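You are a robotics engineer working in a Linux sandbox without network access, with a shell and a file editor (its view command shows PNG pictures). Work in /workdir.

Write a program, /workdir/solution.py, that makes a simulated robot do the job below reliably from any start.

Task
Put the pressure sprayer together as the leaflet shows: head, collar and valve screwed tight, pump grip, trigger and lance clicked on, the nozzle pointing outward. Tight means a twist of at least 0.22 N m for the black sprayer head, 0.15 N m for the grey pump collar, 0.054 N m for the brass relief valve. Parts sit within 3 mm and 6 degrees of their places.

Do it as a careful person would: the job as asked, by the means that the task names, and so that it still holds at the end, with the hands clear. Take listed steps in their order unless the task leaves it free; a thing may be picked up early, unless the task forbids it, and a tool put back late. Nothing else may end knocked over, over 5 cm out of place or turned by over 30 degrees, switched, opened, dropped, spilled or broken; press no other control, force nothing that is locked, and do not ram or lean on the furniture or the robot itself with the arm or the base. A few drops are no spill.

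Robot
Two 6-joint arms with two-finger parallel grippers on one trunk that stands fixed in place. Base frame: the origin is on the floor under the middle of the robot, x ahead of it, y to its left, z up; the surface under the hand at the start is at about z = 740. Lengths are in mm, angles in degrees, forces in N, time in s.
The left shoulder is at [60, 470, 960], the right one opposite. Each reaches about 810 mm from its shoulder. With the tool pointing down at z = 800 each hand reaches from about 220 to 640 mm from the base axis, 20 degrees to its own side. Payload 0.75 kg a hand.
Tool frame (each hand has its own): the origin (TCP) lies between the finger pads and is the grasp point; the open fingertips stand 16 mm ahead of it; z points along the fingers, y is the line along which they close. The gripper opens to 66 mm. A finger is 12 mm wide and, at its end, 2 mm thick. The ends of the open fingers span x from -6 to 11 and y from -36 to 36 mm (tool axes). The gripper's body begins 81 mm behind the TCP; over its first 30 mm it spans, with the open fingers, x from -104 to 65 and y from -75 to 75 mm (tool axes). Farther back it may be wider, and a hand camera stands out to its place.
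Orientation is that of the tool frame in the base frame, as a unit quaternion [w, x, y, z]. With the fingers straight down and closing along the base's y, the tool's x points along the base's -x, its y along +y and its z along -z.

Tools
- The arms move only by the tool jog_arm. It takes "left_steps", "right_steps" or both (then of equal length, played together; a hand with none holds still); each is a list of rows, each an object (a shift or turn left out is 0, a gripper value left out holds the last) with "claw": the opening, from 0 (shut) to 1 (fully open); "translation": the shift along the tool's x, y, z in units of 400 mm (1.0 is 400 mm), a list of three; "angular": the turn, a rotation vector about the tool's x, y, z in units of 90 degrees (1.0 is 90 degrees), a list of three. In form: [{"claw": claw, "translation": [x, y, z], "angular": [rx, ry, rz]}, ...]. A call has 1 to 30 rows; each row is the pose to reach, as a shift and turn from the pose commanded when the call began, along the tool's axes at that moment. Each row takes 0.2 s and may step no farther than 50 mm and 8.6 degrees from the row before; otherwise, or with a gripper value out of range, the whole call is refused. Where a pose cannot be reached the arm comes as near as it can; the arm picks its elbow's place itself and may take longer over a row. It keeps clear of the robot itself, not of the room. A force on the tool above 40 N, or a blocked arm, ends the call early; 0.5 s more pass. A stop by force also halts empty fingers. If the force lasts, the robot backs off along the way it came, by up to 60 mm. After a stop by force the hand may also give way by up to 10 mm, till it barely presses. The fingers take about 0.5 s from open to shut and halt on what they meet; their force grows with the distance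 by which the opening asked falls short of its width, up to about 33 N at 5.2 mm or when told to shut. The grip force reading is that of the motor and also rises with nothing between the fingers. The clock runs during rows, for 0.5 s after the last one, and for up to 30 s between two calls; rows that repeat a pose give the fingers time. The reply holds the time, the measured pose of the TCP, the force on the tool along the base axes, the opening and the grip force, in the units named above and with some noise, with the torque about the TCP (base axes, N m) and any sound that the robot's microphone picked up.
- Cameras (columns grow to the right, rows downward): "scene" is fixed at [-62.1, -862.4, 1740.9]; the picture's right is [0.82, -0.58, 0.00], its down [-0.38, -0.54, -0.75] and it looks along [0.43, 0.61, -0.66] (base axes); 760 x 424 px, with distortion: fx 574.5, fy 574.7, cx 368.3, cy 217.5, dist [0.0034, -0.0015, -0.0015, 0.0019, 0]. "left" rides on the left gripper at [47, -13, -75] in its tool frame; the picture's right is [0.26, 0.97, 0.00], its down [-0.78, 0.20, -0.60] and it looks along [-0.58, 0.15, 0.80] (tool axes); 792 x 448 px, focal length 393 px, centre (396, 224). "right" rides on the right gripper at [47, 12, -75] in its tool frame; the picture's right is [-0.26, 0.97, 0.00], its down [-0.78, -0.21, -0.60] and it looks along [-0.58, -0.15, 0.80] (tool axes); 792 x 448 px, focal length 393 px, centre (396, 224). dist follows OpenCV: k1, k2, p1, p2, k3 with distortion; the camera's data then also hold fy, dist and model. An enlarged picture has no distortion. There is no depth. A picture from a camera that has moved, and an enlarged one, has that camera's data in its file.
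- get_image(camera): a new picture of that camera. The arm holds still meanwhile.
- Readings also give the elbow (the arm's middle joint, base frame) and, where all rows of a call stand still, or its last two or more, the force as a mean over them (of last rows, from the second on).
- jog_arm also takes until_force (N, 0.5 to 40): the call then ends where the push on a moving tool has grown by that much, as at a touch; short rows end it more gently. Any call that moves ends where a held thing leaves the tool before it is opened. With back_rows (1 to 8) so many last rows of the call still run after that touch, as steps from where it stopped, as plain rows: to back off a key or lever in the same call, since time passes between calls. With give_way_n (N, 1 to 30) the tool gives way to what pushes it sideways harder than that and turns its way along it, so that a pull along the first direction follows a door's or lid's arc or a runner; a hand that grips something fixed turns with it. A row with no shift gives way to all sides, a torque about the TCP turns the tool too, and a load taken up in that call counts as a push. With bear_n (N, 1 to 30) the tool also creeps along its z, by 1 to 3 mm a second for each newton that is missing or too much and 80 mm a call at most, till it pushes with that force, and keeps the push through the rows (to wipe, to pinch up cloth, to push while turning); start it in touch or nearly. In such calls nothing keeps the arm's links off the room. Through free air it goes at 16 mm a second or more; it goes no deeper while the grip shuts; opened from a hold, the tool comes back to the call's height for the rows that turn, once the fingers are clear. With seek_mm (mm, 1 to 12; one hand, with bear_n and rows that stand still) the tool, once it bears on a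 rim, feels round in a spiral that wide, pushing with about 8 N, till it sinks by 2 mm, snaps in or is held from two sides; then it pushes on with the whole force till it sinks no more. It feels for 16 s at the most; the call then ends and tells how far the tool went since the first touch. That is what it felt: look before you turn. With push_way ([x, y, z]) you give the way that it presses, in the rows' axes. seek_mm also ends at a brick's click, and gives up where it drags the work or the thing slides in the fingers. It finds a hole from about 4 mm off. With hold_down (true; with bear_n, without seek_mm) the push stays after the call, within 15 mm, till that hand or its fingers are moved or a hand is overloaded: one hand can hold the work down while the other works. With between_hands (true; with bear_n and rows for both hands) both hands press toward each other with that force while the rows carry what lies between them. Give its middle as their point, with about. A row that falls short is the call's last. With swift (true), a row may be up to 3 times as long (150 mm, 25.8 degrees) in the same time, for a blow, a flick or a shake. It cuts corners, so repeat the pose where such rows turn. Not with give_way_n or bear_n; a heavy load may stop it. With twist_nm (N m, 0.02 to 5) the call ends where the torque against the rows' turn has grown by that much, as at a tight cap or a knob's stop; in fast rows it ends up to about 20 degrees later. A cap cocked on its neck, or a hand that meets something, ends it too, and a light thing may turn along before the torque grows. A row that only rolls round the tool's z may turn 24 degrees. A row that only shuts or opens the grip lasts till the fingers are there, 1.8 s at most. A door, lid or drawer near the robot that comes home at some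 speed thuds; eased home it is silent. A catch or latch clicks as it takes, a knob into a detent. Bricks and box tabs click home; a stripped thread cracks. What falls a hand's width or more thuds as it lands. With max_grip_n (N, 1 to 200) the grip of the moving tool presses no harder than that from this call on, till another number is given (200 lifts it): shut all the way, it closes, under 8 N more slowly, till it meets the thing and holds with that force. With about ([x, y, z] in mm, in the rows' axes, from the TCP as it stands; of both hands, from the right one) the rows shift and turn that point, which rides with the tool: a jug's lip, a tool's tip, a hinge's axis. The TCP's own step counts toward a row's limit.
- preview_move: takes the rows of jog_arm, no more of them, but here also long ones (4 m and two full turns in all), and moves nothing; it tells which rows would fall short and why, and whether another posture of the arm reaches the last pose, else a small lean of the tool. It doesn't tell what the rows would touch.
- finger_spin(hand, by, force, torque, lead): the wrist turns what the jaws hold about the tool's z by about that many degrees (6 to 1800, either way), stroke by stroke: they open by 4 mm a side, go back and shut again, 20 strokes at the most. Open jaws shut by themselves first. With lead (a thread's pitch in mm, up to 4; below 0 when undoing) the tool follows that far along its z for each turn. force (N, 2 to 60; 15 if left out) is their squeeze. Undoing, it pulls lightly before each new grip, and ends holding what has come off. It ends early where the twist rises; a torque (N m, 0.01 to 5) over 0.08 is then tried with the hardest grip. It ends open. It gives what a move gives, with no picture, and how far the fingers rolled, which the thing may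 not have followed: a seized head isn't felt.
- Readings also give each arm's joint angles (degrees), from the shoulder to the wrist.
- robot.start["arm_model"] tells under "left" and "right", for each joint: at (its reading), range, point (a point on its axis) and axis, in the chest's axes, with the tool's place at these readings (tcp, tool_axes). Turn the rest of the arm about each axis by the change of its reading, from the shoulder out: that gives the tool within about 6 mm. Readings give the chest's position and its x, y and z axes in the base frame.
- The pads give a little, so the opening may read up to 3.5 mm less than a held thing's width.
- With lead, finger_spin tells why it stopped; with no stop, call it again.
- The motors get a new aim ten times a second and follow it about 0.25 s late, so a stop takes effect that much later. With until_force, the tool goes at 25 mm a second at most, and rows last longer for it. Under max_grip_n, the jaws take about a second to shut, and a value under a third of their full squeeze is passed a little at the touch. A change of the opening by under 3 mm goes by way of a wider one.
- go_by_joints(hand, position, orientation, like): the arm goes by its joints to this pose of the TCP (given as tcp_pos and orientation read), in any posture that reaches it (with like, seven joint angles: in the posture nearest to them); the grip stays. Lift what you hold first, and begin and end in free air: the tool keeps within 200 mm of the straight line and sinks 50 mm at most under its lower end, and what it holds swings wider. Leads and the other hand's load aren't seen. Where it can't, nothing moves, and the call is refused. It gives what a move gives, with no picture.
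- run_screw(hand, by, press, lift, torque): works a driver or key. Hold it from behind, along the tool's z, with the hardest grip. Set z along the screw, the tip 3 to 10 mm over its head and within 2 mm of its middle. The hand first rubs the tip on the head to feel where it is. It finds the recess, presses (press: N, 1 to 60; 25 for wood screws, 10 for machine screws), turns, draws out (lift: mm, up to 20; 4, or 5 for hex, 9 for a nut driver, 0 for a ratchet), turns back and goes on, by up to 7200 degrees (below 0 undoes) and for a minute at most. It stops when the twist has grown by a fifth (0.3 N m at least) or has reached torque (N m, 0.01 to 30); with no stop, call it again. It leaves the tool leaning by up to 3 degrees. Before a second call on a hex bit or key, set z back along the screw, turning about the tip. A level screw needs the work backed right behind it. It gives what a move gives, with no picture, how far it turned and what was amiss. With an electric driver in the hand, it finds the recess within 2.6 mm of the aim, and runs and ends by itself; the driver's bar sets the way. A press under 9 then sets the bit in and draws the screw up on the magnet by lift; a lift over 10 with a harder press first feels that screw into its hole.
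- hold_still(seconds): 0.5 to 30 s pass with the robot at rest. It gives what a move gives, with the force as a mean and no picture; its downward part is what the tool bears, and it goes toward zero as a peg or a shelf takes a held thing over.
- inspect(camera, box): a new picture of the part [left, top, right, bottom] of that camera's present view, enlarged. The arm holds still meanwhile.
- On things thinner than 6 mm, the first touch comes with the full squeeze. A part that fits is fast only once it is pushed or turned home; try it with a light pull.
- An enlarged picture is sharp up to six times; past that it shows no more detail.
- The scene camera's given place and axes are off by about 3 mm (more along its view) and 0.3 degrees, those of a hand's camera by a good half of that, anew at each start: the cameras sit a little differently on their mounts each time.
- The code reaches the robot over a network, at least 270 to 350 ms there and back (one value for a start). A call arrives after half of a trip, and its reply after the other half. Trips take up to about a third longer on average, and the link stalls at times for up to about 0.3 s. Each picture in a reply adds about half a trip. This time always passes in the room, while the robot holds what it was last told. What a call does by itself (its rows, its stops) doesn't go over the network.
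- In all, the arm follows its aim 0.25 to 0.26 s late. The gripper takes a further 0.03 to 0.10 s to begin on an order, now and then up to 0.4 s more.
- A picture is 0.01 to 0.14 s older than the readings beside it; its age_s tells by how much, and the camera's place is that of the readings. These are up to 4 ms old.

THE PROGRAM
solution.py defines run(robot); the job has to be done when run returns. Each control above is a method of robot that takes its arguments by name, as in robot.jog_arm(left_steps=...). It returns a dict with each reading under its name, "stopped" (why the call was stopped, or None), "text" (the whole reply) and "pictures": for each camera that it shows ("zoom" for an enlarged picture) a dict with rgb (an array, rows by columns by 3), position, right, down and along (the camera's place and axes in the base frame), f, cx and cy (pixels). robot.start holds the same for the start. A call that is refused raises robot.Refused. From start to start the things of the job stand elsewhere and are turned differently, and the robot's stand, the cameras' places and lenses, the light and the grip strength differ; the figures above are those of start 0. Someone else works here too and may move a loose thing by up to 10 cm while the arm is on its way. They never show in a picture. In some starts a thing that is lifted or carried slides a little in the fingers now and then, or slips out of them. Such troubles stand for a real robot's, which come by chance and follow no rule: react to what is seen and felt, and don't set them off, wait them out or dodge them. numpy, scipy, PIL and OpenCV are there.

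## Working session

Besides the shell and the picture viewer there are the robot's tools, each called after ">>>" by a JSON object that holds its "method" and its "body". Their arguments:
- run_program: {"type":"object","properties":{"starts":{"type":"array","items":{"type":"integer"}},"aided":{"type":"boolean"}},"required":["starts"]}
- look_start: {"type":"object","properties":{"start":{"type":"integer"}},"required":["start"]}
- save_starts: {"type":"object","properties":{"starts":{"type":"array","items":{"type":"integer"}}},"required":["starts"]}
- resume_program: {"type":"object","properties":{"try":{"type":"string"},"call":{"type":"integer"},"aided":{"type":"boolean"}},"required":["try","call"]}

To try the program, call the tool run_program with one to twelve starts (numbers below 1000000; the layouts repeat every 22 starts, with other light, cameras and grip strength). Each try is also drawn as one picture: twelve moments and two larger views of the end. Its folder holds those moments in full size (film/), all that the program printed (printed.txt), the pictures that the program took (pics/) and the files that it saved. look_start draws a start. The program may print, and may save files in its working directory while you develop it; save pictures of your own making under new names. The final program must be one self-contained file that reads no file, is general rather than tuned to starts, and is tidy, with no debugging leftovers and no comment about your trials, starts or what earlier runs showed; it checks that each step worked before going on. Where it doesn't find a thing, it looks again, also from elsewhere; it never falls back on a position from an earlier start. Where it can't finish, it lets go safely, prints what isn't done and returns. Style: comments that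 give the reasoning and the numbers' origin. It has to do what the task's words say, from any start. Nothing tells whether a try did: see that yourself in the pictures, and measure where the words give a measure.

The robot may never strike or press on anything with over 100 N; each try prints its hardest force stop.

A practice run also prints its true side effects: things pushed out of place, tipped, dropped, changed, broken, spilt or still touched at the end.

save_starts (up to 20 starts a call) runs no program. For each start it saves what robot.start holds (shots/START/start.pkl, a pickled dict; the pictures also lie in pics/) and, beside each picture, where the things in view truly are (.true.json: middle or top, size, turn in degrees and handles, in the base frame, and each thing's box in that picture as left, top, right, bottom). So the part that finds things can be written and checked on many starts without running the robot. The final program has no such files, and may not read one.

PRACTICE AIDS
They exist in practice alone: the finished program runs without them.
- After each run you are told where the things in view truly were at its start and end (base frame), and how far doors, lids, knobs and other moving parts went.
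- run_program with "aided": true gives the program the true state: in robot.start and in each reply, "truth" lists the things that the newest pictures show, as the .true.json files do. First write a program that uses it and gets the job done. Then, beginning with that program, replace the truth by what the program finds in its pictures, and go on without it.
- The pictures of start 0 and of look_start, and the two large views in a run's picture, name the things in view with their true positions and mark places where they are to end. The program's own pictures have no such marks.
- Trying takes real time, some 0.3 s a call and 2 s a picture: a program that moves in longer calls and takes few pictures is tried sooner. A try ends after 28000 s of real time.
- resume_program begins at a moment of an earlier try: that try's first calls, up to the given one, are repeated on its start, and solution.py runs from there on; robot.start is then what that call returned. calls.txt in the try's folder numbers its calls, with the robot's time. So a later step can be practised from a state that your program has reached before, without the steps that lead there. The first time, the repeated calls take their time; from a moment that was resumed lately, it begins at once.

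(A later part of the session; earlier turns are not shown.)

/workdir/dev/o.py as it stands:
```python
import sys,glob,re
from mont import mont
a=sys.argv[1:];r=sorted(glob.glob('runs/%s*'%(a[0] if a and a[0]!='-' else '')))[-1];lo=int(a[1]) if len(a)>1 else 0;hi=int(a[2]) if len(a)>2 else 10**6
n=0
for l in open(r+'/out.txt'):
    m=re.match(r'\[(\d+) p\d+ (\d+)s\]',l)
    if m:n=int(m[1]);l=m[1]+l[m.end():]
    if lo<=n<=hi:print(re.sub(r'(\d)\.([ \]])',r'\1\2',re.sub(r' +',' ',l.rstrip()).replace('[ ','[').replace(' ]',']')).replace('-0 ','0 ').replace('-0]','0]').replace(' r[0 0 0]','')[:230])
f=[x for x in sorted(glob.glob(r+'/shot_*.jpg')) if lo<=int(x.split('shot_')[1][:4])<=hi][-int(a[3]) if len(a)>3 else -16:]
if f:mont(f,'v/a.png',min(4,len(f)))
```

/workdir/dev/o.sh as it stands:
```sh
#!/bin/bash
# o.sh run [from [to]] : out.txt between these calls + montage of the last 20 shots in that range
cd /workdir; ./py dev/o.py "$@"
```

```bash
cd /workdir; dev/o.sh
```

```text
0 survey()
54 .find(rod) -> 0.64
54 .find(lance) -> 0.52
54 .find(seal) -> 0.66
54 .find(flask) -> 0.68 cpu3
54 .find(head) -> 0.69 cpu8
54 .find(barrel) -> 0.59
54 .find(strainer) -> 0.58
54 .find(collar) -> 0.63 cpu3
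54 .find(grip) -> 0.58
54 .find(valve) -> 0.54
54 .find(trigger) -> 0.67
54 survey ->
 flask [486.9 43.3 823.6] t0 true [486.0, 43.0, 824.0] y-66 t0
 strainer [510.3 430.4 799.1] t0 true [512.0, 429.0, 797.0] y64 t0
 seal [469.8 270.3 759.1] t0 true [470.0, 270.0, 759.0] y-90 t0
 head [616.8 184 779.8] t0 true [617.0, 183.0, 780.0] y157 t0
 barrel [589.3 379.6 807.9] t0 true [590.0, 378.0, 808.0] y150 t0
 rod [470.9 -90.1 819.6] t0 true [470.0, -90.0, 820.0] y-90 t0
 collar [386.3 161.3 754.2] t16 true [386.0, 162.0, 754.0] y158 t16
 grip [309.8 -133.3 755.3] t0 true [309.0, -132.0, 755.0] y-14 t0
 valve [479.9 -359.3 763.5] t0 true [478.0, -359.0, 761.0] y-57 t0
 trigger [658 -85.2 760.8] t0 true [657.0, -86.0, 760.0] y-86 t0
 lance [581.6 -285.6 788.2] t0 true [580.0, -285.0, 789.0] y-90 t0 cpu33
54 CHECKPOINT flask call 54
54 plans plan(l c0.6 h143 pitch60 roll180 yaw-75) plan(l c0.7 h143 pitch60 roll180 yaw165) cpu0
54 grasp(flask)
56 .fit() -> [flask] flask q0.61 d[-0.8 0 1.1] r[-0.1 -0.3 0] l
61 .fit() -> [flask] flask q0.64 d[0.3 0 0.5] r[0.1 -0.1 0] l
68 grasp -> plan(l c0.6 h143 pitch60 roll180 yaw-75) w41.7 q[-38 47 52 -23 71 -104]
70 fit() -> [flask] flask q0.57 d[-0.6 0.8 -0.5] r[0.4 0.2 0] l
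70 put(L)
72 .fit() -> [flask] flask q0.57 d[0 0.2 -0.6] r[0 -0.1 0] l
74 .release(L)
78 watch(R 300 ignore=[flask]) -> az112 el23 d302
80 .fit() -> [flask] flask q0.60 d[0.3 -0.8 0.1] rl
80 locate([R,L]) -> [289.8 29.2 740.1] y0 true [290.0, 30.0, 815.0] y-140 t0
80 DONE flask 73s 26 calls cpu1
80 CHECKPOINT strainer call 80
80 plans plan(l c0.8 h86 pitch90 roll0 yaw-75) plan(l c0.8 h86 pitch90 roll0 yaw-60) cpu1
80 grasp(strainer)
82 .fit() -> [strainer] strainer q0.77 d[-0.2 -0.4 0.5] r[0.1 -0.2 0] l
84 .fit() -> [strainer] strainer q0.74 d[0.1 0.1 -0.2] r[0 -0.2 0] l
87 grasp -> plan(l c0.8 h86 pitch90 roll0 yaw-75) w40.2 q[-8 28 93 6 59 9]
88 hold_over(L)
89 .fit() -> [strainer] strainer q0.70 d[-0.7 0.1 0.5] r[0.7 -0.7 0] l
91 .watch(R 220 20 [strainer]) -> az112 el21 d303
93 ..fit() -> [flask] flask q0.64 d[-0.3 -0.4 -0.1] rl
93 .locate([R,L]) -> [289.5 28.8 740] y0 true [290.0, 30.0, 815.0] y-140 t0
95 .fit() -> [strainer] strainer q0.64 d[0 0 -0.5] r[0 0.3 0] lr
95 enter(L 150 flask)
98 ..fit() -> [strainer,flask] strainer q0.63 d[-0.1 0 0.7] r[0 -0.3 0] flask q0.61 d[0.6 0 -0.4] lr
98 .measure(L 150 flask) -> rel[-1.6 2.2 3.7] tilt0.1
107 .settle(L tries=25) -> miss[0.3 -0.4 0] 0.5deg
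112 ..fit() -> [strainer,flask] strainer q0.67 d[0.2 0 -0.8] r[-0.1 0.2 0] flask q0.60 d[-0.1 0.5 1.7] lr
112 .measure(L 150 flask) -> rel[0.1 0 -6.5] tilt0.5
116 lower(L 4) -> off[1.2 -0.1 6.9] tilt0.2 yaw-75
116 release(L)
121 .search(strainer) -> True strainer q0.71 d[0.8 -0.9 -3.6] r[0.1 0.8 0] rl
121 .fit() -> [strainer,flask] strainer q0.70 d[0 0 -0.1] r[0 -0.1 0] flask q0.60 d[0.1 -1.3 -0.7] rl
121 look_at(strainer [R,L]) -> True off[-1 1 0] tilt0.7 yaw-75 true [289.0, 29.0, 853.0] y-13 t0
121 DONE strainer 58s 41 calls cpu4
121 CHECKPOINT seal call 121
121 plans plan(l c2.9 h2 pitch90 roll0 yaw15) plan(l c3.0 h2 pitch90 roll0 yaw195) cpu5
121 grasp(seal)
123 .fit() -> [seal] seal q0.87 d[0 0 0.6] r[0.1 0.2 0] l
125 .fit() -> [seal] seal q0.87 d[0 0.1 0.2] l
131 grasp -> plan(l c2.9 h2 pitch90 roll0 yaw15) w3.6 q[-29 40 87 6 53 78]
132 hold_over(L)
133 .fit() -> [seal] seal q0.89 d[2.1 -1.7 1] r[-0.5 1.1 0] l
135 .watch(R 220 20 [seal]) -> az113 el21 d304
137 ..fit() -> [flask] flask q0.59 d[0.8 -1.7 0.2] rl
137 .locate([R,L]) -> [291 26.3 740.8] y0 true [290.0, 30.0, 815.0] y-140 t0
139 .fit() -> [seal] seal q0.81 d[0 0 0.1] r[0.3 -0.2 0] lr
139 hook(L 161 strainer)
143 ..fit() -> [seal,strainer] seal q0.87 d[0.1 0.1 0.5] r[0 -0.4 0] strainer q0.60 d[-1.5 2.5 -0.8] lr
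143 .measure(L 161 strainer) -> rel[-1.4 -1.6 7.8] tilt11.8
145 .settle(L) -> miss[-0.5 -0.6 0.3] 0.1deg
147 ..fit() -> [seal,strainer] seal q0.86 d[-0.1 0 -0.4] r[0.1 -0.1 0] strainer q0.64 d[-0.1 -0.3 0.3] lr
147 .measure(L 161 strainer) -> rel[-1.8 0.8 -1.5] tilt12.1
156 .settle(L) -> miss[0 1.2 -0.2] 0.4deg
156 release(L)
161 .search(seal) -> True seal q0.87 d[-0.4 0.5 -2.5] r[4.1 -2.4 0] rl
161 .fit() -> [seal,flask] seal q0.87 d[0 -0.1 0] flask q0.59 d[-0.9 2.2 -0.5] rl
161 look_at(seal [R,L]) -> False off[-1.2 -1.3 4.9] tilt13.7 yaw15 true [288.0, 28.0, 900.0] y-77 t14
161 PRINT seal: the seal is not seen in its place
161 recover(seal regrasp=False)
168 .is_on_sprayer(seal)
169 ..watch(L 260 ignore=[seal]) -> az-53 el23 d258
170 ..watch(R 260 ignore=[seal]) -> az99 el23 d258
172 ...fit() -> [flask] flask q0.68 d[0.2 -0.2 -0.1] lr
172 ..locate([L,R]) -> [290.3 28.3 740.2] y0 true [290.0, 30.0, 815.0] y-140 t0
174 ...search(seal) -> True seal q0.87 d[0.2 -0.3 0.3] r[-0.1 0 0] lr
174 ...fit() -> [seal,flask] seal q0.87 d[0 0 0] flask q0.72 d[0 -0.1 0.4] lr
174 ..look_at(seal [L,R]) -> False off[-1.1 -1.3 5] tilt13.7 yaw15 true [288.0, 28.0, 900.0] y-77 t14
174 .is_on_sprayer -> False
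174 .confirm(seal)
175 ..watch(L 212.61 45 [seal]) -> az-51 el44 d215
177 ..watch(L 212.61 45 [seal]) -> az23 el45 d212
178 ..fit() -> [seal] seal q0.89 d[-0.5 0 -0.4] r[-0.1 0.1 0] ll
178 .confirm -> True
178 plans plan(l c2.3 h2 pitch90 roll0 yaw0) plan(l c2.3 h2 pitch90 roll0 yaw15) cpu8
178 grasp(seal)
181 .fit() -> [seal] seal q0.87 d[0.1 0.5 -0.2] r[0.5 0.1 0] l
183 .fit() -> [seal] seal q0.89 d[-0.1 0.2 0.2] r[-0.1 0 0] l
191 grasp -> plan(l c2.3 h2 pitch90 roll0 yaw0) w4.2 q[-69 32 72 19 75 5]
192 hold_over(L)
193 .fit() -> [seal] seal q0.88 d[1.4 -0.9 0.6] r[0.1 1.3 0] l
195 .watch(R 220 20 [seal]) -> az8 el23 d221
197 ..fit() -> [flask] flask q0.58 d[-0.4 0.7 -0.9] rl
197 .locate([R,L]) -> [289.9 28.8 739.7] y0 true [290.0, 30.0, 815.0] y-140 t0
199 .fit() -> [seal] seal q0.84 d[0 -0.1 -0.1] r[0.1 -0.7 0] lr
199 hook(L 161 strainer)
202 ..fit() -> [seal,strainer] seal q0.89 d[0 0.1 0.3] r[0.1 0 0] strainer q0.58 d[0.6 -0.7 0.5] lr
202 .measure(L 161 strainer) -> rel[-4.5 -0.7 7.5] tilt11.9
205 .settle(L) -> miss[-0.5 0.2 0.2] 0.4deg
207 ..fit() -> [seal,strainer] seal q0.88 d[0 0 0] r[-0.1 0.1 0] strainer q0.66 d[-0.1 0 0.2] lr
207 .measure(L 161 strainer) -> rel[-1.9 -0.3 -0.9] tilt12.0
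211 .settle(L) -> miss[0 0.1 -0.7] 0.2deg
211 release(L)
216 .search(seal) -> True seal q0.83 d[0.7 -0.3 -1.3] r[-0.1 -0.1 0] rl
216 .fit() -> [seal,flask] seal q0.83 d[0 0 0] flask q0.64 d[0 0.2 0.1] rl
216 look_at(seal [R,L]) -> True off[0.7 -0.5 0.1] tilt0.2 yaw0 true [290.0, 29.0, 895.0] y-90 t0
216 DONE seal 151s 95 calls cpu23
216 CHECKPOINT head call 216
216 plans plan(l c0.2 h58 pitch80 roll0 yaw120) plan(l c0.2 h58 pitch80 roll0 yaw135) cpu0
216 grasp(head)
218 .fit() -> [head] head q0.59 d[1 -0.6 0.9] r[-1 -0.2 -0.1] l
222 .fit() -> [head] head q0.62 d[0.6 0.2 0.7] r[0.7 -0.1 0] l
225 grasp -> plan(l c0.2 h58 pitch80 roll0 yaw120) w30.9 q[-29 57 45 4 68 11]
226 hold_over(L)
227 .fit() -> [head] head q0.64 d[-0.9 0.5 0.1] r[0.3 0.2 0.2] l
230 .watch(R 220 20 [head]) -> az68 el23 d308
232 ..fit() -> [flask] flask q0.63 d[0.5 -0.1 0] rl
232 .locate([R,L]) -> [290.4 28.9 739.8] y0 true [290.0, 30.0, 815.0] y-140 t0
234 .fit() -> [head] head q0.69 d[0.8 -0.4 -3.1] r[-1 -2.7 0] lr
234 enter(L 157.20 seal)
237 ..fit() -> [head,seal] head q0.69 d[0 0 0] r[-0.1 -0.1 0] seal q0.85 d[0.5 0.5 0.6] lr
237 .measure(L 157.20 seal) -> rel[0.3 0.6 3.8] tilt0.3
239 .settle(L tries=25) -> miss[-0.2 -0.5 -1.1] 0.3deg
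244 ..fit() -> [head] head q0.69 d[0 0 0] seal q0.00 d[0 0 0] lr
244 .measure(L 157.20 seal) -> rel[-0.2 0.7 -3.9] tilt0.8
244 enter(L 150 flask)
246 ..fit() -> [head,flask] head q0.69 d[0 0 0] r[0.1 0 0] flask q0.75 d[-0.2 0.8 0.5] lr
246 .measure(L 150 flask) -> rel[0.5 0.3 3.4] tilt0.8
271 .settle(L tries=25) -> miss[0 0.2 0.5] 1.1deg
277 ..fit() -> [head,flask] head q0.69 d[0.4 -0.1 -0.2] r[-0.1 -0.9 -0.1] flask q0.71 d[0.2 0 -0.2] lr
277 .measure(L 150 flask) -> rel[1.5 -0.4 0.5] tilt1.8
280 ..fit() -> [head,flask] head q0.69 d[0.1 0.1 0.1] r[0.1 -0.1 0] flask q0.75 d[0 -0.1 0] lr
280 .measure(L 150 flask) -> rel[-0.2 0.4 -1] tilt0.9
297 .settle(L tries=25) -> miss[0 0 0.4] 0.7deg
302 ..fit() -> [head,flask] head q0.68 d[-0.3 -0.3 0.1] r[-0.6 0.5 -0.1] flask q0.71 d[1 -0.3 0.5] lr
302 .measure(L 150 flask) -> rel[0 -0.4 -3.7] tilt0.2
302 lower(L 10) -> off[0 -0.4 10.3] tilt0.2 yaw120
302 release(L)
307 .search(head) -> True head q0.68 d[-0.1 1.8 2] r[-0.4 0 0.2] rl
307 .fit() -> [head,flask] head q0.68 d[0 0.1 0] flask q0.68 d[-1.2 -0.4 -0.7] rl
307 look_at(head [R,L]) -> True off[-0.2 -0.5 10.2] tilt0.4 yaw120 true [299.0, 14.0, 917.0] y120 t0
316 watch(R 310 20 ignore=[flask,strainer,seal,head]) -> az68 el24 d311
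318 ..fit() -> [flask] flask q0.56 d[0.2 1.1 -0.5] lr
318 .locate([L,R]) -> [290.2 30.2 739.5] y0 true [290.0, 30.0, 815.0] y-140 t0
318 .fit() -> [head,flask] head q0.65 d[-1.7 1.9 0.6] r[0 0.1 -0.4] flask q0.54 d[0.2 -0.3 -0.1] lr
318 gap() -> 10.89 true [299.0, 14.0, 917.0] y120 t0
328 strokes(330 1) -> M0.07
330 ..fit() -> [flask] flask q0.50 d[0.1 -0.2 0] lr
330 .locate([L,R]) -> [290.6 29.7 739.4] y0 true [289.0, 30.0, 815.0] y-141 t0
330 .fit() -> [head,flask] head q0.64 d[-0.2 1.9 -3.6] r[0.1 0.4 -0.2] flask q0.52 d[0.2 -0.1 0.1] lr
330 gap() -> 7.05 true [305.0, 21.0, 913.0] y150 t0
340 strokes(214.82 1) -> M0.09
342 ..fit() -> [flask] flask q0.57 d[-0.6 0.7 0.1] lr
342 .locate([L,R]) -> [290.2 30.4 739.5] y0 true [289.0, 30.0, 815.0] y-141 t0
342 .fit() -> [head,flask] head q0.64 d[1.4 -1.2 -2.7] r[0.2 -0.1 0.7] flask q0.58 d[0.6 -0.2 0] lr
342 gap() -> 4.45 true [282.0, 46.0, 911.0] y-65 t0
354 settle(L) -> miss[-0.7 1 -1.8] 1.3deg
358 strokes(330 1) -> M0.08
360 ..fit() -> [flask] flask q0.52 d[-0.2 1 0.1] lr
360 .locate([L,R]) -> [290.7 31.1 739.6] y0 true [290.0, 31.0, 815.0] y-141 t0
360 .fit() -> [head,flask] head q0.64 d[0.5 -2.6 -3.5] r[-0.2 -0.1 2.3] flask q0.52 d[0.2 -0.3 0.1] lr
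360 gap() -> 0.81 true [275.0, 41.0, 907.0] y-33 t0
387 tighten() -> 0.14
389 ..fit() -> [flask] flask q0.54 d[-1.7 -2 0.3] lr
389 .locate([L,R]) -> [289.2 28.8 740.1] y0 true [289.0, 31.0, 815.0] y-142 t0
389 .fit() -> [head,flask] head q0.65 d[-1.5 0.2 -1.1] r[-0.5 -0.1 1.3] flask q0.54 d[-0.1 0 0.2] lr
389 gap() -> -0.42 true [283.0, 48.0, 907.0] y-70 t0
400 settle(L) -> miss[-0.6 -1.8 0.1] 0.3deg
420 tighten() -> 0.51
422 ..fit() -> [flask] flask q0.54 d[0.5 3.5 0.1] lr
422 .locate([L,R]) -> [289.6 32.3 740.3] y0 true [288.0, 32.0, 815.0] y-167 t0
422 .fit() -> [head,flask] head q0.45 d[2.4 -0.5 0.1] r[-0.1 -0.6 -1.4] flask q0.50 d[-0.1 0.4 0.1] lr
422 gap() -> -0.21 true [290.0, 50.0, 907.0] y-97 t0
423 DONE head 324s 207 calls cpu10
423 CHECKPOINT barrel call 423
423 plans plan(l c1.0 h116 pitch60 roll180 yaw75) plan(l c1.0 h116 pitch60 roll0 yaw-270) cpu1
423 grasp(barrel)
425 .fit() -> [barrel] barrel q0.75 d[-1.1 0 1.6] r[-0.1 -0.2 0] l
433 .fit() -> [barrel] barrel q0.79 d[0.3 -0.1 0.6] r[0.1 -0.2 0] l
438 grasp -> plan(l c1.0 h116 pitch60 roll180 yaw75) w30.6 q[-1 48 55 -22 86 -70]
439 hold_over(L)
440 .fit() -> [barrel] barrel q0.71 d[-0.1 -0.2 -0.3] r[-0.7 -0.2 0] l
442 .watch(R 220 20 [barrel]) -> az68 el23 d222
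444 ..fit() -> head q0.35 d[-0.4 1.3 -0.2] r[0 0 -3.7] rl
444 ..fit() -> [flask] flask q0.57 d[-1.5 0.2 -0.3] rl
444 ..search(head) -> True head q0.69 d[0.9 0.9 0] r[0 0 -3.9] rl cpu3
444 .locate([R,L]) -> [288.5 31 739.9] y-96 true [288.0, 32.0, 815.0] y-167 t0 true [290.0, 50.0, 907.0] y-97 t0 cpu3
446 .fit() -> [barrel] barrel q0.75 d[-0.5 0.1 -4] r[0.1 0.4 0] lr
446 enter(L 198 head)
449 ..fit() -> [barrel,head] barrel q0.73 d[-0.1 0 -0.3] r[-0.1 0.1 0] head q0.66 d[0.2 -0.4 0.6] r[0 0 0.1] lr
449 .measure(L 198 head) -> rel[3.5 1.2 4.5] tilt0.2
457 .settle(L tries=25) -> miss[0.4 -0.4 -0.8] 0.5deg
462 ..fit() -> [barrel,head] barrel q0.74 d[0.1 -0.1 0.7] r[-0.1 0 0] head q0.68 d[-0.3 -0.2 -0.1] lr
462 .measure(L 198 head) -> rel[-0.5 0.2 -3.5] tilt1.0
467 lower(L 5) -> off[-0.6 0.9 6.1] tilt0.2 yaw75
467 release(L)
472 .search(barrel) -> True barrel q0.83 d[0.5 0.1 -4.5] r[0.3 0.1 0] rl
472 .fit() -> [barrel,head] barrel q0.82 d[0.1 0.1 -0.1] head q0.70 d[0.6 0.3 -0.1] r[0 0 -0.1] rl
472 look_at(barrel [R,L]) -> True off[-0.9 0.4 0] tilt0.3 yaw75 true [289.0, 32.0, 882.0] y129 t0
472 DONE barrel 71s 49 calls cpu6
472 CHECKPOINT rod call 472
472 plans plan(r c0.8 h133 pitch60 roll0 yaw135) plan(r c0.8 h133 pitch60 roll0 yaw120) cpu0
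472 grasp(rod)
474 .fit() -> [rod] rod q0.82 d[0.3 -0.1 0.1] r[0.1 0.2 0] r
476 .fit() -> [rod] rod q0.81 d[0.2 0.1 0.2] r[-0.1 0.2 0] r
479 grasp -> plan(r c0.8 h133 pitch60 roll0 yaw135) w6.6 q[45 29 87 -11 37 19]
480 hold_over(R)
481 .fit() -> [rod] rod q0.75 d[0.1 -0.5 0.2] r[0.2 0.1 0] r
484 .watch(L 220 20 [rod]) -> az-68 el24 d219
486 ..fit() -> [head] head q0.66 d[-0.4 0 0.2] r[0 0 -0.2] lr
486 .locate([L,R]) -> [288.1 30.9 740.4] y-97 true [288.0, 32.0, 815.0] y-167 t0 true [290.0, 50.0, 907.0] y-97 t0
488 .fit() -> [rod] rod q0.61 d[-0.3 -0.2 1.3] r[0 -0.7 0] rl
488 enter(R 201 barrel)
491 ..fit() -> [rod,barrel] rod q0.76 d[0.2 0.3 -0.3] r[0.3 0.1 0] barrel q0.75 d[-0.6 0.3 0.1] rl
491 .measure(R 201 barrel) -> rel[-0.7 -0.9 1.5] tilt0.2
500 .settle(R tries=25) -> miss[-0.3 0.5 1.1] 0.3deg
505 ..fit() -> [rod,barrel] rod q0.76 d[0.4 0.2 -0.3] r[0 0.1 0] barrel q0.78 d[-0.6 0.1 0.1] rl
505 .measure(R 201 barrel) -> rel[1.6 -1 -4.9] tilt0.4
510 lower(R 4) -> off[0.6 1.9 3.6] tilt0.3 yaw135
510 release(R)
515 .search(rod) -> True rod q0.67 d[0 0.3 -0.2] r[0.2 -0.1 0] lr
515 .fit() -> [rod,head] rod q0.67 d[0 0.2 0] head q0.67 d[-0.2 0.5 -0.2] r[0 0 -0.2] lr
515 look_at(rod [L,R]) -> True off[-0.3 -0.8 0] tilt0.1 yaw135 true [287.0, 32.0, 898.0] y-49 t0
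515 DONE rod 65s 43 calls cpu3
515 CHECKPOINT collar call 515
515 plans plan(l c0.7 h12 pitch80 roll0 yaw-165) plan(l c0.7 h12 pitch70 roll0 yaw-150) cpu2
515 grasp(collar)
517 .fit() -> [collar] collar q0.76 d[1.2 -0.2 1.7] r[0.1 0.1 0] l
520 .fit() -> [collar] collar q0.74 d[0.1 -0.2 -0.1] r[0 -0.1 0] l
523 grasp -> plan(l c0.7 h12 pitch80 roll0 yaw-165) w41.1 q[-48 34 100 12 42 130]
524 hold_over(L)
525 .fit() -> [collar] collar q0.78 d[0.8 -0.2 0.4] r[-2.2 -1 0] l
529 .watch(R 220 20 [collar]) -> az83 el24 d311
531 ..fit() -> [head] head q0.71 d[0.4 -0.2 -0.4] r[0 0 0.1] rl
531 .locate([R,L]) -> [288.3 30.7 739.8] y-97 true [288.0, 32.0, 815.0] y-167 t0 true [290.0, 50.0, 907.0] y-97 t0
533 .fit() -> [collar] collar q0.74 d[0 0 -0.2] r[0 -0.5 0] lr
533 enter(L 215 rod)
536 ..fit() -> [collar,rod] collar q0.76 d[0 0 0] rod q0.45 d[0 -0.5 0] r[0.4 0 0] lr
536 .measure(L 215 rod) -> rel[1.5 -0.6 5.9] tilt0.3
540 .settle(L tries=25) -> miss[0.5 0 1] 0.7deg
545 ..fit() -> [collar,rod] collar q0.75 d[0 0 0] r[-0.1 0 0] rod q0.53 d[0.5 0.4 1.5] r[-0.1 0.6 0] lr
545 .measure(L 215 rod) -> rel[0 -1.1 -3.1] tilt0.4
< truncated lines 261-290 >
...02 .fit() -> [collar,head] collar q0.78 d[-0.3 -0.2 -1.9] r[-0.1 -0.4 0] head q0.61 d[-0.2 0.2 0.8] r[0 0 -0.2] lr
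602 gap() -> 3.02 true [288.0, 33.0, 939.0] y-33 t0
607 strokes(330 1) -> M0.10
609 ..fit() -> head q0.33 d[-0.5 0.9 -0.2] r[0 0 -1.8] lr
609 ..fit() -> [flask] flask q0.55 d[0.3 -0.4 -0.3] lr
609 ..search(head) -> True head q0.70 d[-0.4 -1.7 -0.6] r[0 0 0.4] lr cpu2
609 .locate([L,R]) -> [287.9 33 740] y-169 true [288.0, 35.0, 815.0] y121 t0 true [305.0, 38.0, 907.0] y-169 t0 cpu3
609 .fit() -> [collar,head] collar q0.77 d[0.4 -0.6 -1.4] r[0.3 -0.2 0] head q0.70 d[-0.3 0.2 0.8] lr
609 gap() -> 0.78 true [288.0, 35.0, 937.0] y-2 t0 cpu3
616 strokes(123.23 1) -> M0.06
618 ..fit() -> head q0.22 d[-0.8 -1.9 -0.5] r[0 0 -0.7] lr
618 ..fit() -> [flask] flask q0.45 d[-1.9 -3.3 -0.9] lr
618 ..search(head) -> True head q0.65 d[-1.5 1.6 -0.4] r[0 0 -3] lr cpu2
618 .locate([L,R]) -> [288.5 35.1 739.6] y74 true [289.0, 36.0, 815.0] y5 t0 true [284.0, 19.0, 907.0] y74 t0 cpu3
618 .fit() -> [collar,head] collar q0.71 d[0.1 -0.2 0.7] r[0.1 0.3 0] head q0.61 d[0.3 0.3 0.9] lr
618 gap() -> 0.65 true [289.0, 36.0, 937.0] y-120 t0 cpu3
622 strokes(107.65 1) -> M0.09
624 ..fit() -> head q0.29 d[1 0.9 0.3] r[0 0 2.4] lr
624 ..fit() -> [flask] flask q0.48 d[0.7 0.8 -0.3] lr
624 ..search(head) -> True head q0.71 d[-0.9 -0.8 0] r[0 0 4.6] lr cpu2
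624 .locate([L,R]) -> [287.2 37.4 740.2] y-29 true [288.0, 39.0, 815.0] y-99 t0 true [272.0, 47.0, 907.0] y-29 t0 cpu3
624 .fit() -> [collar,head] collar q0.70 d[0.6 0.2 0.6] r[-0.2 -0.2 0] head q0.70 d[-0.3 -0.1 0.7] lr
624 gap() -> 0.55 true [288.0, 39.0, 937.0] y137 t0 cpu3
646 tighten() -> 0.41
648 ..fit() -> head q0.23 d[-0.2 1.8 0] r[0 0 -1.9] lr
648 ..fit() -> [flask] flask q0.56 d[0 2 -0.5] lr
648 ..search(head) -> True head q0.69 d[-0.6 -0.7 -0.2] r[0 0 1.9] lr cpu2
648 .locate([L,R]) -> [287.4 39.6 740.2] y-51 true [288.0, 41.0, 815.0] y-120 t0 true [276.0, 55.0, 907.0] y-51 t0 cpu3
648 .fit() -> [collar,head] collar q0.75 d[-0.2 0.5 0.7] r[-0.3 -0.1 0] head q0.68 d[0 0 0.6] r[0 0 -0.1] lr
648 gap() -> 0.68 true [288.0, 41.0, 937.0] y113 t0 cpu3
648 face_robot()
656 .strokes(288.80) -> M0.03
658 ...fit() -> head q0.25 d[3 1 -0.7] r[0 0 0.2] lr
658 ...fit() -> [flask] flask q0.50 d[0.9 1.7 -0.1] lr
658 ...search(head) -> True head q0.65 d[1.3 1 -0.4] r[0 0 1.2] lr cpu2
658 ..locate([L,R]) -> [289.6 41.7 740.3] y33 true [289.0, 43.0, 815.0] y-36 t0 true [274.0, 33.0, 907.0] y33 t0 cpu3
658 ..fit() -> [collar,head] collar q0.78 d[-0.4 -0.1 0.7] r[-0.1 0 0] head q0.66 d[0.8 0 0.7] lr
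658 .gap() -> 0.64 true [289.0, 43.0, 937.0] y-163 t0 cpu3
659 DONE collar 285s 144 calls cpu25
659 CHECKPOINT grip call 659
659 plans plan(r c0.5 h20 pitch70 roll0 yaw-315) plan(r c0.5 h20 pitch70 roll0 yaw30) cpu1
659 grasp(grip)
663 .fit() -> [grip] grip q0.80 d[0.6 -0.3 -1] r[0.4 0.9 0] r
665 .fit() -> [grip] grip q0.81 d[0.3 0 -0.4] r[0.1 0.2 0] r
669 grasp -> plan(r c0.5 h20 pitch70 roll0 yaw-315) w36.3 q[61 31 108 -29 41 95]
670 hold_over(R)
671 .fit() -> [grip] grip q0.76 d[1.8 0.7 1] r[0.9 -1.2 0] r
673 .watch(L 220 20 [grip]) -> az-39 el24 d221
675 ..fit() -> [head] head q0.71 d[-1.4 0.3 -0.6] r[0 0 0.1] lr
675 .locate([L,R]) -> [288.9 41.6 740.4] y33 true [289.0, 43.0, 815.0] y-36 t0 true [274.0, 33.0, 907.0] y33 t0
677 .fit() -> [grip] grip q0.69 d[-0.4 0.1 0.4] r[-0.1 0 0] rl
677 enter(R 229 rod)
680 ..fit() -> [grip,rod] grip q0.75 d[-0.3 0 0.3] r[-0.9 0.7 0] rod q0.64 d[0.2 0.3 -1] r[-0.1 0 0] rl
680 .measure(R 229 rod) -> rel[0.5 -1.1 6.1] tilt1.1
689 .settle(R tries=25) -> miss[-0.3 0 -1.4] 0.6deg
695 ..fit() -> [grip,rod] grip q0.76 d[0 0 0] r[-0.2 0 0] rod q0.49 d[0 0.3 0] r[-0.2 0.1 0] rl
695 .measure(R 229 rod) -> rel[0.1 -0.2 -7.3] tilt1.6
696 .lower(R 2) -> off[1 0.9 2.1] tilt0.2 yaw45
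697 < jog_arm heard: snap
697 click(R 0) -> off[-0.4 -0.6 -0.7] tilt0.5 yaw45
697 release(R)
702 .search(grip) -> True grip q0.71 d[0.3 -0.4 0.1] r[0.4 0 0] lr
702 .fit() -> [grip,head] grip q0.70 d[0.1 0.1 0] r[0 0.1 0] head q0.75 d[0.5 -1.2 -0.5] r[0 0 0.4] lr
702 look_at(grip [L,R]) -> True off[-0.2 0.7 0.3] tilt0.6 yaw45 true [289.0, 44.0, 969.0] y64 t0
702 DONE grip 70s 43 calls cpu5
702 CHECKPOINT valve call 702
702 plans plan(r c0.6 h18 pitch70 roll0 yaw-315) plan(r c0.6 h18 pitch70 roll0 yaw-75) cpu1
702 grasp(valve)
704 .fit() -> [valve] valve q0.73 d[-0.1 0.2 0] r[0.1 0.1 0] r
706 .fit() -> [valve] valve q0.72 d[0.1 -0.1 0] r[0.1 0 0] r
710 grasp -> plan(r c0.6 h18 pitch70 roll0 yaw-315) w14.4 q[23 31 107 -30 40 88]
711 hold_over(R)
712 .fit() -> [valve] valve q0.71 d[-1.2 -1 0.2] r[-0.3 0 0] r
716 .watch(L 220 20 [valve]) -> az-69 el23 d218
718 ..fit() -> [head] head q0.71 d[0.3 1.1 0.5] r[0 0 -0.4] lr
718 .locate([L,R]) -> [289.5 42 740.4] y33 true [289.0, 43.0, 815.0] y-36 t0 true [274.0, 33.0, 907.0] y33 t0
720 .fit() -> [valve] valve q0.73 d[0 -0.1 -0.2] r[0.1 0.5 0] rl
720 enter(R 182 head)
723 ..fit() -> [valve,head] valve q0.74 d[-0.1 0.2 0.2] r[0.3 0 0] head q0.75 d[-0.8 0.2 0] r[0 0 0.2] rl
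723 .measure(R 182 head) -> rel[2.2 -1.5 3.3] tilt0.5
729 .settle(R tries=25) -> miss[0.1 -0.2 -0.7] 0.9deg
734 ..fit() -> [valve,head] valve q0.75 d[-0.1 0.1 0.2] r[-0.3 -0.1 0] head q0.77 d[0.1 0.3 0] r[0 0 -0.1] rl
734 .measure(R 182 head) -> rel[-0.2 -0.3 -3] tilt0.7
735 lower(R 4) -> off[0.7 -0.9 5.7] tilt0.3 yaw45
735 release(R)
740 .search(valve) -> True valve q0.74 d[0.5 0.2 -1.9] r[-0.2 0 0] lr
740 .fit() -> [valve,head] valve q0.74 d[0.2 0.1 0.1] r[0 -0.1 0] head q0.71 d[0.6 -0.3 -0.2] r[0 0 0.2] lr
740 look_at(valve [L,R]) -> True off[0.4 0.3 3.9] tilt0.1 yaw45 true [256.0, 21.0, 929.0] y21 t0
745 watch(L 310 20 ignore=[flask,strainer,seal,head,barrel,rod,collar,grip,valve]) -> az-128 el23 d310
747 ..fit() -> [head] head q0.62 d[0.2 -0.1 -0.1] r[0 0 -0.5] rl
747 .locate([R,L]) -> [289.6 42.1 740.1] y33 true [289.0, 43.0, 815.0] y-36 t0 true [274.0, 33.0, 907.0] y33 t0
749 .fit() -> [valve,head] valve q0.70 d[-0.1 0.2 -0.3] r[0.1 0 0] head q0.66 d[-0.3 0.1 -0.1] r[0 0 -0.1] rl
749 gap() -> 3.67 true [256.0, 21.0, 929.0] y21 t0
758 strokes(40 4) -> M0.12
760 ..fit() -> [head] head q0.65 d[-0.6 -0.5 -0.3] r[0 0 0.6] rl
760 .locate([R,L]) -> [289 41.4 739.7] y34 true [289.0, 43.0, 815.0] y-35 t0 true [274.0, 33.0, 907.0] y33 t0
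762 .fit() -> [valve,head] valve q0.69 d[0.2 0.2 -0.5] r[0.2 -0.1 0] head q0.70 d[-0.1 0.1 0] rl
762 gap() -> 3.18 true [255.0, 21.0, 929.0] y-130 t0
767 strokes(40 4) -> M0.07
769 ..fit() -> [head] head q0.65 d[0.3 -0.8 0.2] r[0 0 0.2] rl
769 .locate([R,L]) -> [289.5 40.9 739.9] y34 true [289.0, 42.0, 815.0] y-35 t0 true [274.0, 32.0, 907.0] y34 t0
771 .fit() -> [valve,head] valve q0.72 d[0.1 0.2 -0.4] head q0.67 d[0 0.4 0] r[0 0 -0.3] rl
771 gap() -> 2.76 true [256.0, 20.0, 928.0] y78 t0
778 strokes(40 4) -> M0.04
780 ..fit() -> [head] head q0.66 d[0.7 -1.1 -0.1] r[0 0 -0.7] rl
780 .locate([R,L]) -> [290.6 40.4 739.8] y33 true [290.0, 42.0, 815.0] y-36 t0 true [275.0, 32.0, 907.0] y33 t0
782 .fit() -> [valve,head] valve q0.70 d[0.2 0.2 -0.6] r[0.1 -0.1 0] head q0.70 d[-0.1 0.1 0] rl
782 gap() -> 2.16 true [257.0, 20.0, 927.0] y-77 t0
788 strokes(40 4) -> M-0.01
790 ..fit() -> [head] head q0.66 d[-0.3 -0.5 0.1] rl
790 .locate([R,L]) -> [290.5 39.8 739.9] y33 true [290.0, 41.0, 815.0] y-36 t0 true [275.0, 31.0, 907.0] y33 t0
792 .fit() -> [valve,head] valve q0.70 d[0.2 0.1 -0.4] r[0.2 -0.1 0] head q0.70 d[-0.1 0.1 0.1] rl
792 gap() -> 1.60 true [257.0, 19.0, 927.0] y128 t0
800 strokes(40 4) -> M0.04
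802 ..fit() -> [head] head q0.65 d[-0.7 -1 -0.2] r[0 0 0.4] rl
802 .locate([R,L]) -> [290.4 38.8 739.8] y33 true [290.0, 40.0, 815.0] y-36 t0 true [275.0, 30.0, 907.0] y33 t0
804 .fit() -> [valve,head] valve q0.71 d[0.2 0.1 -0.6] r[0.1 -0.1 0] head q0.70 d[-0.1 0 0] rl
804 gap() -> 1.01 true [257.0, 18.0, 926.0] y-19 t0
812 strokes(40 4) -> M-0.06
814 ..fit() -> [head] head q0.66 d[0.3 -1.5 0.1] r[0 0 0.3] rl
814 .locate([R,L]) -> [291.3 37.8 739.9] y34 true [291.0, 39.0, 815.0] y-35 t0 true [276.0, 29.0, 907.0] y33 t0
816 .fit() -> [valve,head] valve q0.72 d[0.2 0.2 -0.4] r[0.1 0 0] head q0.71 d[-0.1 0.2 0.1] rl
816 gap() -> 0.51 true [257.0, 17.0, 926.0] y-167 t0
821 strokes(40 3) -> M-0.02
823 ..fit() -> [head] head q0.64 d[-0.5 -0.9 0.1] r[0 0 0.7] rl
823 .locate([R,L]) -> [291 37.1 740] y34 true [291.0, 38.0, 815.0] y-35 t0 true [276.0, 28.0, 907.0] y34 t0
825 .fit() -> [valve,head] valve q0.69 d[0 0 -0.4] r[0.1 -0.1 0] head q0.70 d[-0.1 -0.1 0] rl
825 gap() -> 0.14 true [258.0, 16.0, 925.0] y80 t0
848 tighten() -> 0.03
850 ..fit() -> [head] head q0.66 d[0 -0.5 -0.2] r[0 0 0.1] rl
850 .locate([R,L]) -> [291.3 36.6 739.8] y34 true [291.0, 38.0, 815.0] y-35 t0 true [276.0, 28.0, 907.0] y34 t0
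852 .fit() -> [valve,head] valve q0.69 d[0.2 0.1 -0.2] r[0.1 -0.1 0] head q0.71 d[0 0 0] rl
852 gap() -> -0.02 true [258.0, 15.0, 925.0] y39 t0
874 tighten() -> 0.11
876 ..fit() -> head q0.13 d[-0.6 0 -0.3] r[0 0 -0.9] rl
876 ..fit() -> [flask] flask q0.51 d[4.9 -11.8 0] rl
876 ..search(head) -> True head q0.55 d[-0.2 -2 -0.2] r[0 0 3.8] rl cpu2
876 .locate([R,L]) -> [302 28.6 739.6] y20 true [302.0, 30.0, 815.0] y-49 t0 true [285.0, 24.0, 907.0] y20 t0 cpu3
878 .fit() -> [valve,head] valve q0.68 d[0.1 0 0.3] head q0.72 d[-0.1 0.1 0.2] rl
878 gap() -> 0.14 true [264.0, 16.0, 925.0] y8 t0 cpu3
879 DONE valve 341s 177 calls cpu13
879 CHECKPOINT trigger call 879
879 plans plan(r c1.3 h16 pitch50 roll0 yaw-30) plan(r c2.0 h16 pitch40 roll0 yaw-15) cpu0
879 grasp(trigger)
881 .fit() -> [trigger] trigger q0.78 d[-0.5 -0.6 0.6] r[0 -0.1 0] r
885 .fit() -> [trigger] trigger q0.80 d[-0.3 -0.3 0.3] r[-0.1 0 0] r
890 grasp -> plan(r c1.3 h16 pitch50 roll0 yaw-30) w19.5 q[33 65 45 -6 31 5]
891 hold_over(R)
892 .fit() -> [trigger] trigger q0.81 d[0 -1.7 -0.1] r[-2.6 -1 0] r
895 .watch(L 220 20 [trigger]) -> az-99 el23 d219
897 ..fit() -> [head] head q0.74 d[0.5 0.3 0.5] r[0 0 0.2] lr
897 .locate([L,R]) -> [302.1 29.1 740.3] y20 true [302.0, 30.0, 815.0] y-49 t0 true [285.0, 24.0, 907.0] y20 t0
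899 .fit() -> [trigger] trigger q0.77 d[0.5 0.3 -0.3] r[-0.2 0 0] rl
899 enter(R 182 head)
902 ..fit() -> [trigger,head] trigger q0.75 d[-0.1 -0.1 0.1] r[0.1 0 0] head q0.75 d[-0.8 0.4 -0.2] r[0 0 0.3] rl
902 .measure(R 182 head) -> rel[1.5 1.3 6.9] tilt0.5
904 .settle(R tries=25) -> miss[-0.4 -0.3 0.2] 0.6deg
909 ..fit() -> [trigger,head] trigger q0.72 d[0 0 0] r[-0.7 -0.9 0] head q0.77 d[-0.1 0 0.1] rl
909 .measure(R 182 head) -> rel[0.5 -1.3 -7.4] tilt2.5
909 .lower(R 2) -> off[0 -1.4 1.6] tilt2.5 yaw-30
910 < jog_arm heard: snap
910 click(R 1) -> off[-0.1 -1.7 -0.5] tilt2.5 yaw-30
910 release(R)
915 .search(trigger) -> True trigger q0.77 d[1.2 -0.6 -2.8] r[-0.6 -0.5 0] lr
915 .fit() -> [trigger,head] trigger q0.77 d[0 -0.1 -0.1] r[-0.3 0 0] head q0.73 d[0.3 -0.9 -0.1] r[0 0 0.4] lr
915 look_at(trigger [L,R]) -> True off[0.4 -0.2 0.2] tilt1.0 yaw-30 true [236.0, 5.0, 924.0] y-96 t0
915 DONE trigger 54s 36 calls cpu4
915 CHECKPOINT lance call 915
915 plans cpu0
915 turn_over(lance False)
915 .plans plan(r c2.8 h26 pitch30 roll0 yaw0) cpu1
915 .plans cpu1
915 .plans cpu1
915 .plans cpu0
915 .plans cpu0
915 .plans plan(r c2.7 h26 pitch30 roll0 yaw0) plan(r c3.4 h26 pitch40 roll180 yaw0) cpu0
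915 .plans plan(r c3.2 h26 pitch30 roll0 yaw0) plan(r c3.9 h26 pitch40 roll180 yaw0) cpu1
915 .plans plan(r c3.3 h26 pitch30 roll0 yaw0) plan(r c3.7 h26 pitch40 roll180 yaw0) cpu1
915 .grasp(lance)
917 ..fit() -> [lance] lance q0.70 d[0 0.3 0] r[0.3 0 -0.2] r
919 ..fit() -> [lance] lance q0.66 d[-0.2 0.2 0.1] r[0 0.1 -0.1] r
923 .grasp -> plan(r c1.0 h26 pitch80 roll0 yaw0) w14.4 q[19 53 59 11 67 -79]
924 .put(R)
926 ..fit() -> [lance] lance q0.63 d[-0.5 0.7 1] r[-0.2 -0.2 -1.7] r
929 ..release(R)
932 plans plan(r c2.7 h26 pitch30 roll0 yaw0) plan(r c3.4 h26 pitch40 roll180 yaw0) cpu0
932 grasp(lance)
934 .fit() -> lance q0.16 d[0.5 0.6 0.3] r[0.2 -0.8 -0.5] r
935 .seek(lance)
936 ..watch(R 300 55) -> az-72 el57 d301
938 ..watch(R 300 55) -> az116 el51 d303
940 ..find(lance) -> 0.50 cpu3
940 ..confirm(lance)
941 ...watch(R 264.89 45 [lance]) -> az116 el49 d260
943 ...watch(R 264.89 45 [lance]) -> az-54 el43 d258
944 ...fit() -> [lance] lance q0.61 d[0.3 0.1 -0.1] r[0.1 -0.1 -0.2] rr
944 ..confirm -> True
944 .seek -> [440.5 -236.1 756.7] t90 true [439.0, -235.0, 756.0] y-90 t90 cpu5
944 plans cpu0
944 turn_over(lance False)
944 !! turn_over(lance False) Trouble no grasp reaches the lance where it lies
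944 PRINT lance: no grasp reaches the lance where it lies
944 recover(lance regrasp=False)
951 .is_on_sprayer(lance)
951 .is_on_sprayer -> False
951 .confirm(lance)
952 ..watch(R 264.89 45 [lance]) -> az-54 el44 d261
954 ..watch(R 264.89 45 [lance]) -> az130 el51 d265
955 ..fit() -> [lance] lance q0.63 d[-0.3 -0.3 0] r[-0.2 0 0.1] rr
955 .confirm -> True
955 plans cpu0
955 turn_over(lance False)
955 !! turn_over(lance False) Trouble no grasp reaches the lance where it lies
955 PRINT lance: no grasp reaches the lance where it lies
955 recover(lance regrasp=True)
962 .is_on_sprayer(lance)
962 .is_on_sprayer -> False
962 .confirm(lance)
963 ..watch(R 264.89 45 [lance]) -> az131 el51 d265
965 ..watch(R 264.89 45 [lance]) -> az-70 el43 d259
966 ..fit() -> [lance] lance q0.63 d[0.4 0.2 0] r[0 -0.2 -0.1] rr
966 .confirm -> True
966 plans cpu0
966 turn_over(lance False)
966 !! turn_over(lance False) Trouble no grasp reaches the lance where it lies
966 PRINT lance: no grasp reaches the lance where it lies
966 recover(lance regrasp=False)
973 .is_on_sprayer(lance)
973 .is_on_sprayer -> False
973 .confirm(lance)
974 ..watch(R 264.89 45 [lance]) -> az-69 el44 d260
976 ..watch(R 264.89 45 [lance]) -> az130 el51 d264
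977 ..fit() -> [lance] lance q0.63 d[-0.6 0.1 -0.2] r[0 0.1 0] rr
977 .confirm -> True
977 plans cpu0
977 turn_over(lance False)
977 !! turn_over(lance False) Trouble no grasp reaches the lance where it lies
977 PRINT lance: no grasp reaches the lance where it lies
977 recover(lance regrasp=True)
984 .is_on_sprayer(lance)
984 .is_on_sprayer -> False
984 .confirm(lance)
985 ..watch(R 264.89 45 [lance]) -> az130 el51 d265
987 ..watch(R 264.89 45 [lance]) -> az-70 el43 d259
988 ..fit() -> [lance] lance q0.62 d[0.5 0 0.4] r[-0.1 0 -0.1] rr
988 .confirm -> True
988 plans cpu0
988 turn_over(lance False)
988 !! turn_over(lance False) Trouble no grasp reaches the lance where it lies
988 PRINT lance: no grasp reaches the lance where it lies
988 recover(lance regrasp=False)
995 .is_on_sprayer(lance)
995 .is_on_sprayer -> False
995 .confirm(lance)
996 ..watch(R 264.89 45 [lance]) -> az-70 el43 d259
998 ..watch(R 264.89 45 [lance]) -> az131 el51 d264
999 ..fit() -> [lance] lance q0.62 d[-0.5 -0.1 -0.4] rr
999 .confirm -> True
999 plans cpu0
999 turn_over(lance False)
999 !! turn_over(lance False) Trouble no grasp reaches the lance where it lies
999 PRINT lance: no grasp reaches the lance where it lies
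999 PRINT Stopped, because the lance would not go on in 6 attempts. Not done: lance.
999 finish()
1003 END cpu 167
```

```bash
cd /workdir; r=runs/036_start23; head -5 $r/calls.txt; ls -l --time-style=full-iso $r/pics | sed -n '8,14p'; ls -l --time-style=full-iso $r/shot* | awk '{print $7,$9}' | sed -n '1,12p'; ls $r/pics/*.png | wc -l; du -sh $r; ls -l --time-style=full-iso $r/cp* | awk '{print $7,$9}' | sort
```

```text
1 4.0 s jog_arm
2 5.1 s go_by_joints
3 8.7 s jog_arm
4 9.8 s go_by_joints
5 10.2 s get_image
-rw-r--r-- 1 agent agent    275 1970-01-01 00:00:00.000000000 +0000 006_scene.json
-rw-r--r-- 1 agent agent 478497 1970-01-01 00:00:00.000000000 +0000 006_scene.png
-rw-r--r-- 1 agent agent    197 1970-01-01 00:00:00.000000000 +0000 007_zoom.json
-rw-r--r-- 1 agent agent 509991 1970-01-01 00:00:00.000000000 +0000 007_zoom.png
-rw-r--r-- 1 agent agent    195 1970-01-01 00:00:00.000000000 +0000 008_zoom.json
-rw-r--r-- 1 agent agent 454833 1970-01-01 00:00:00.000000000 +0000 008_zoom.png
-rw-r--r-- 1 agent agent    197 1970-01-01 00:00:00.000000000 +0000 009_zoom.json
13:34:56.684836250 runs/036_start23/shot_0056_001.jpg
13:35:00.076554999 runs/036_start23/shot_0061_002.jpg
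13:35:07.928905302 runs/036_start23/shot_0070_003.jpg
13:35:11.785809631 runs/036_start23/shot_0072_004.jpg
13:35:21.584548609 runs/036_start23/shot_0080_005.jpg
13:35:21.595991608 runs/036_start23/shot_0080_006.jpg
13:35:25.280814383 runs/036_start23/shot_0082_007.jpg
13:35:26.718284881 runs/036_start23/shot_0084_008.jpg
13:35:32.774919423 runs/036_start23/shot_0089_009.jpg
13:35:40.659558513 runs/036_start23/shot_0093_010.jpg
13:35:40.669106080 runs/036_start23/shot_0093_011.jpg
13:35:42.754453851 runs/036_start23/shot_0095_012.jpg
274
140M	runs/036_start23
13:34:43.122636299 runs/036_start23/cp_flask.pkl
13:35:21.597166918 runs/036_start23/cp_strainer.pkl
13:36:11.725044813 runs/036_start23/cp_seal.pkl
13:38:14.124992460 runs/036_start23/cp_head.pkl
13:42:32.988010893 runs/036_start23/cp_barrel.pkl
13:43:37.715846510 runs/036_start23/cp_rod.pkl
13:44:31.782621751 runs/036_start23/cp_collar.pkl
13:49:14.237392079 runs/036_start23/cp_grip.pkl
13:50:10.055995483 runs/036_start23/cp_valve.pkl
13:55:57.942833271 runs/036_start23/cp_trigger.pkl
13:57:08.308354380 runs/036_start23/cp_lance.pkl
```

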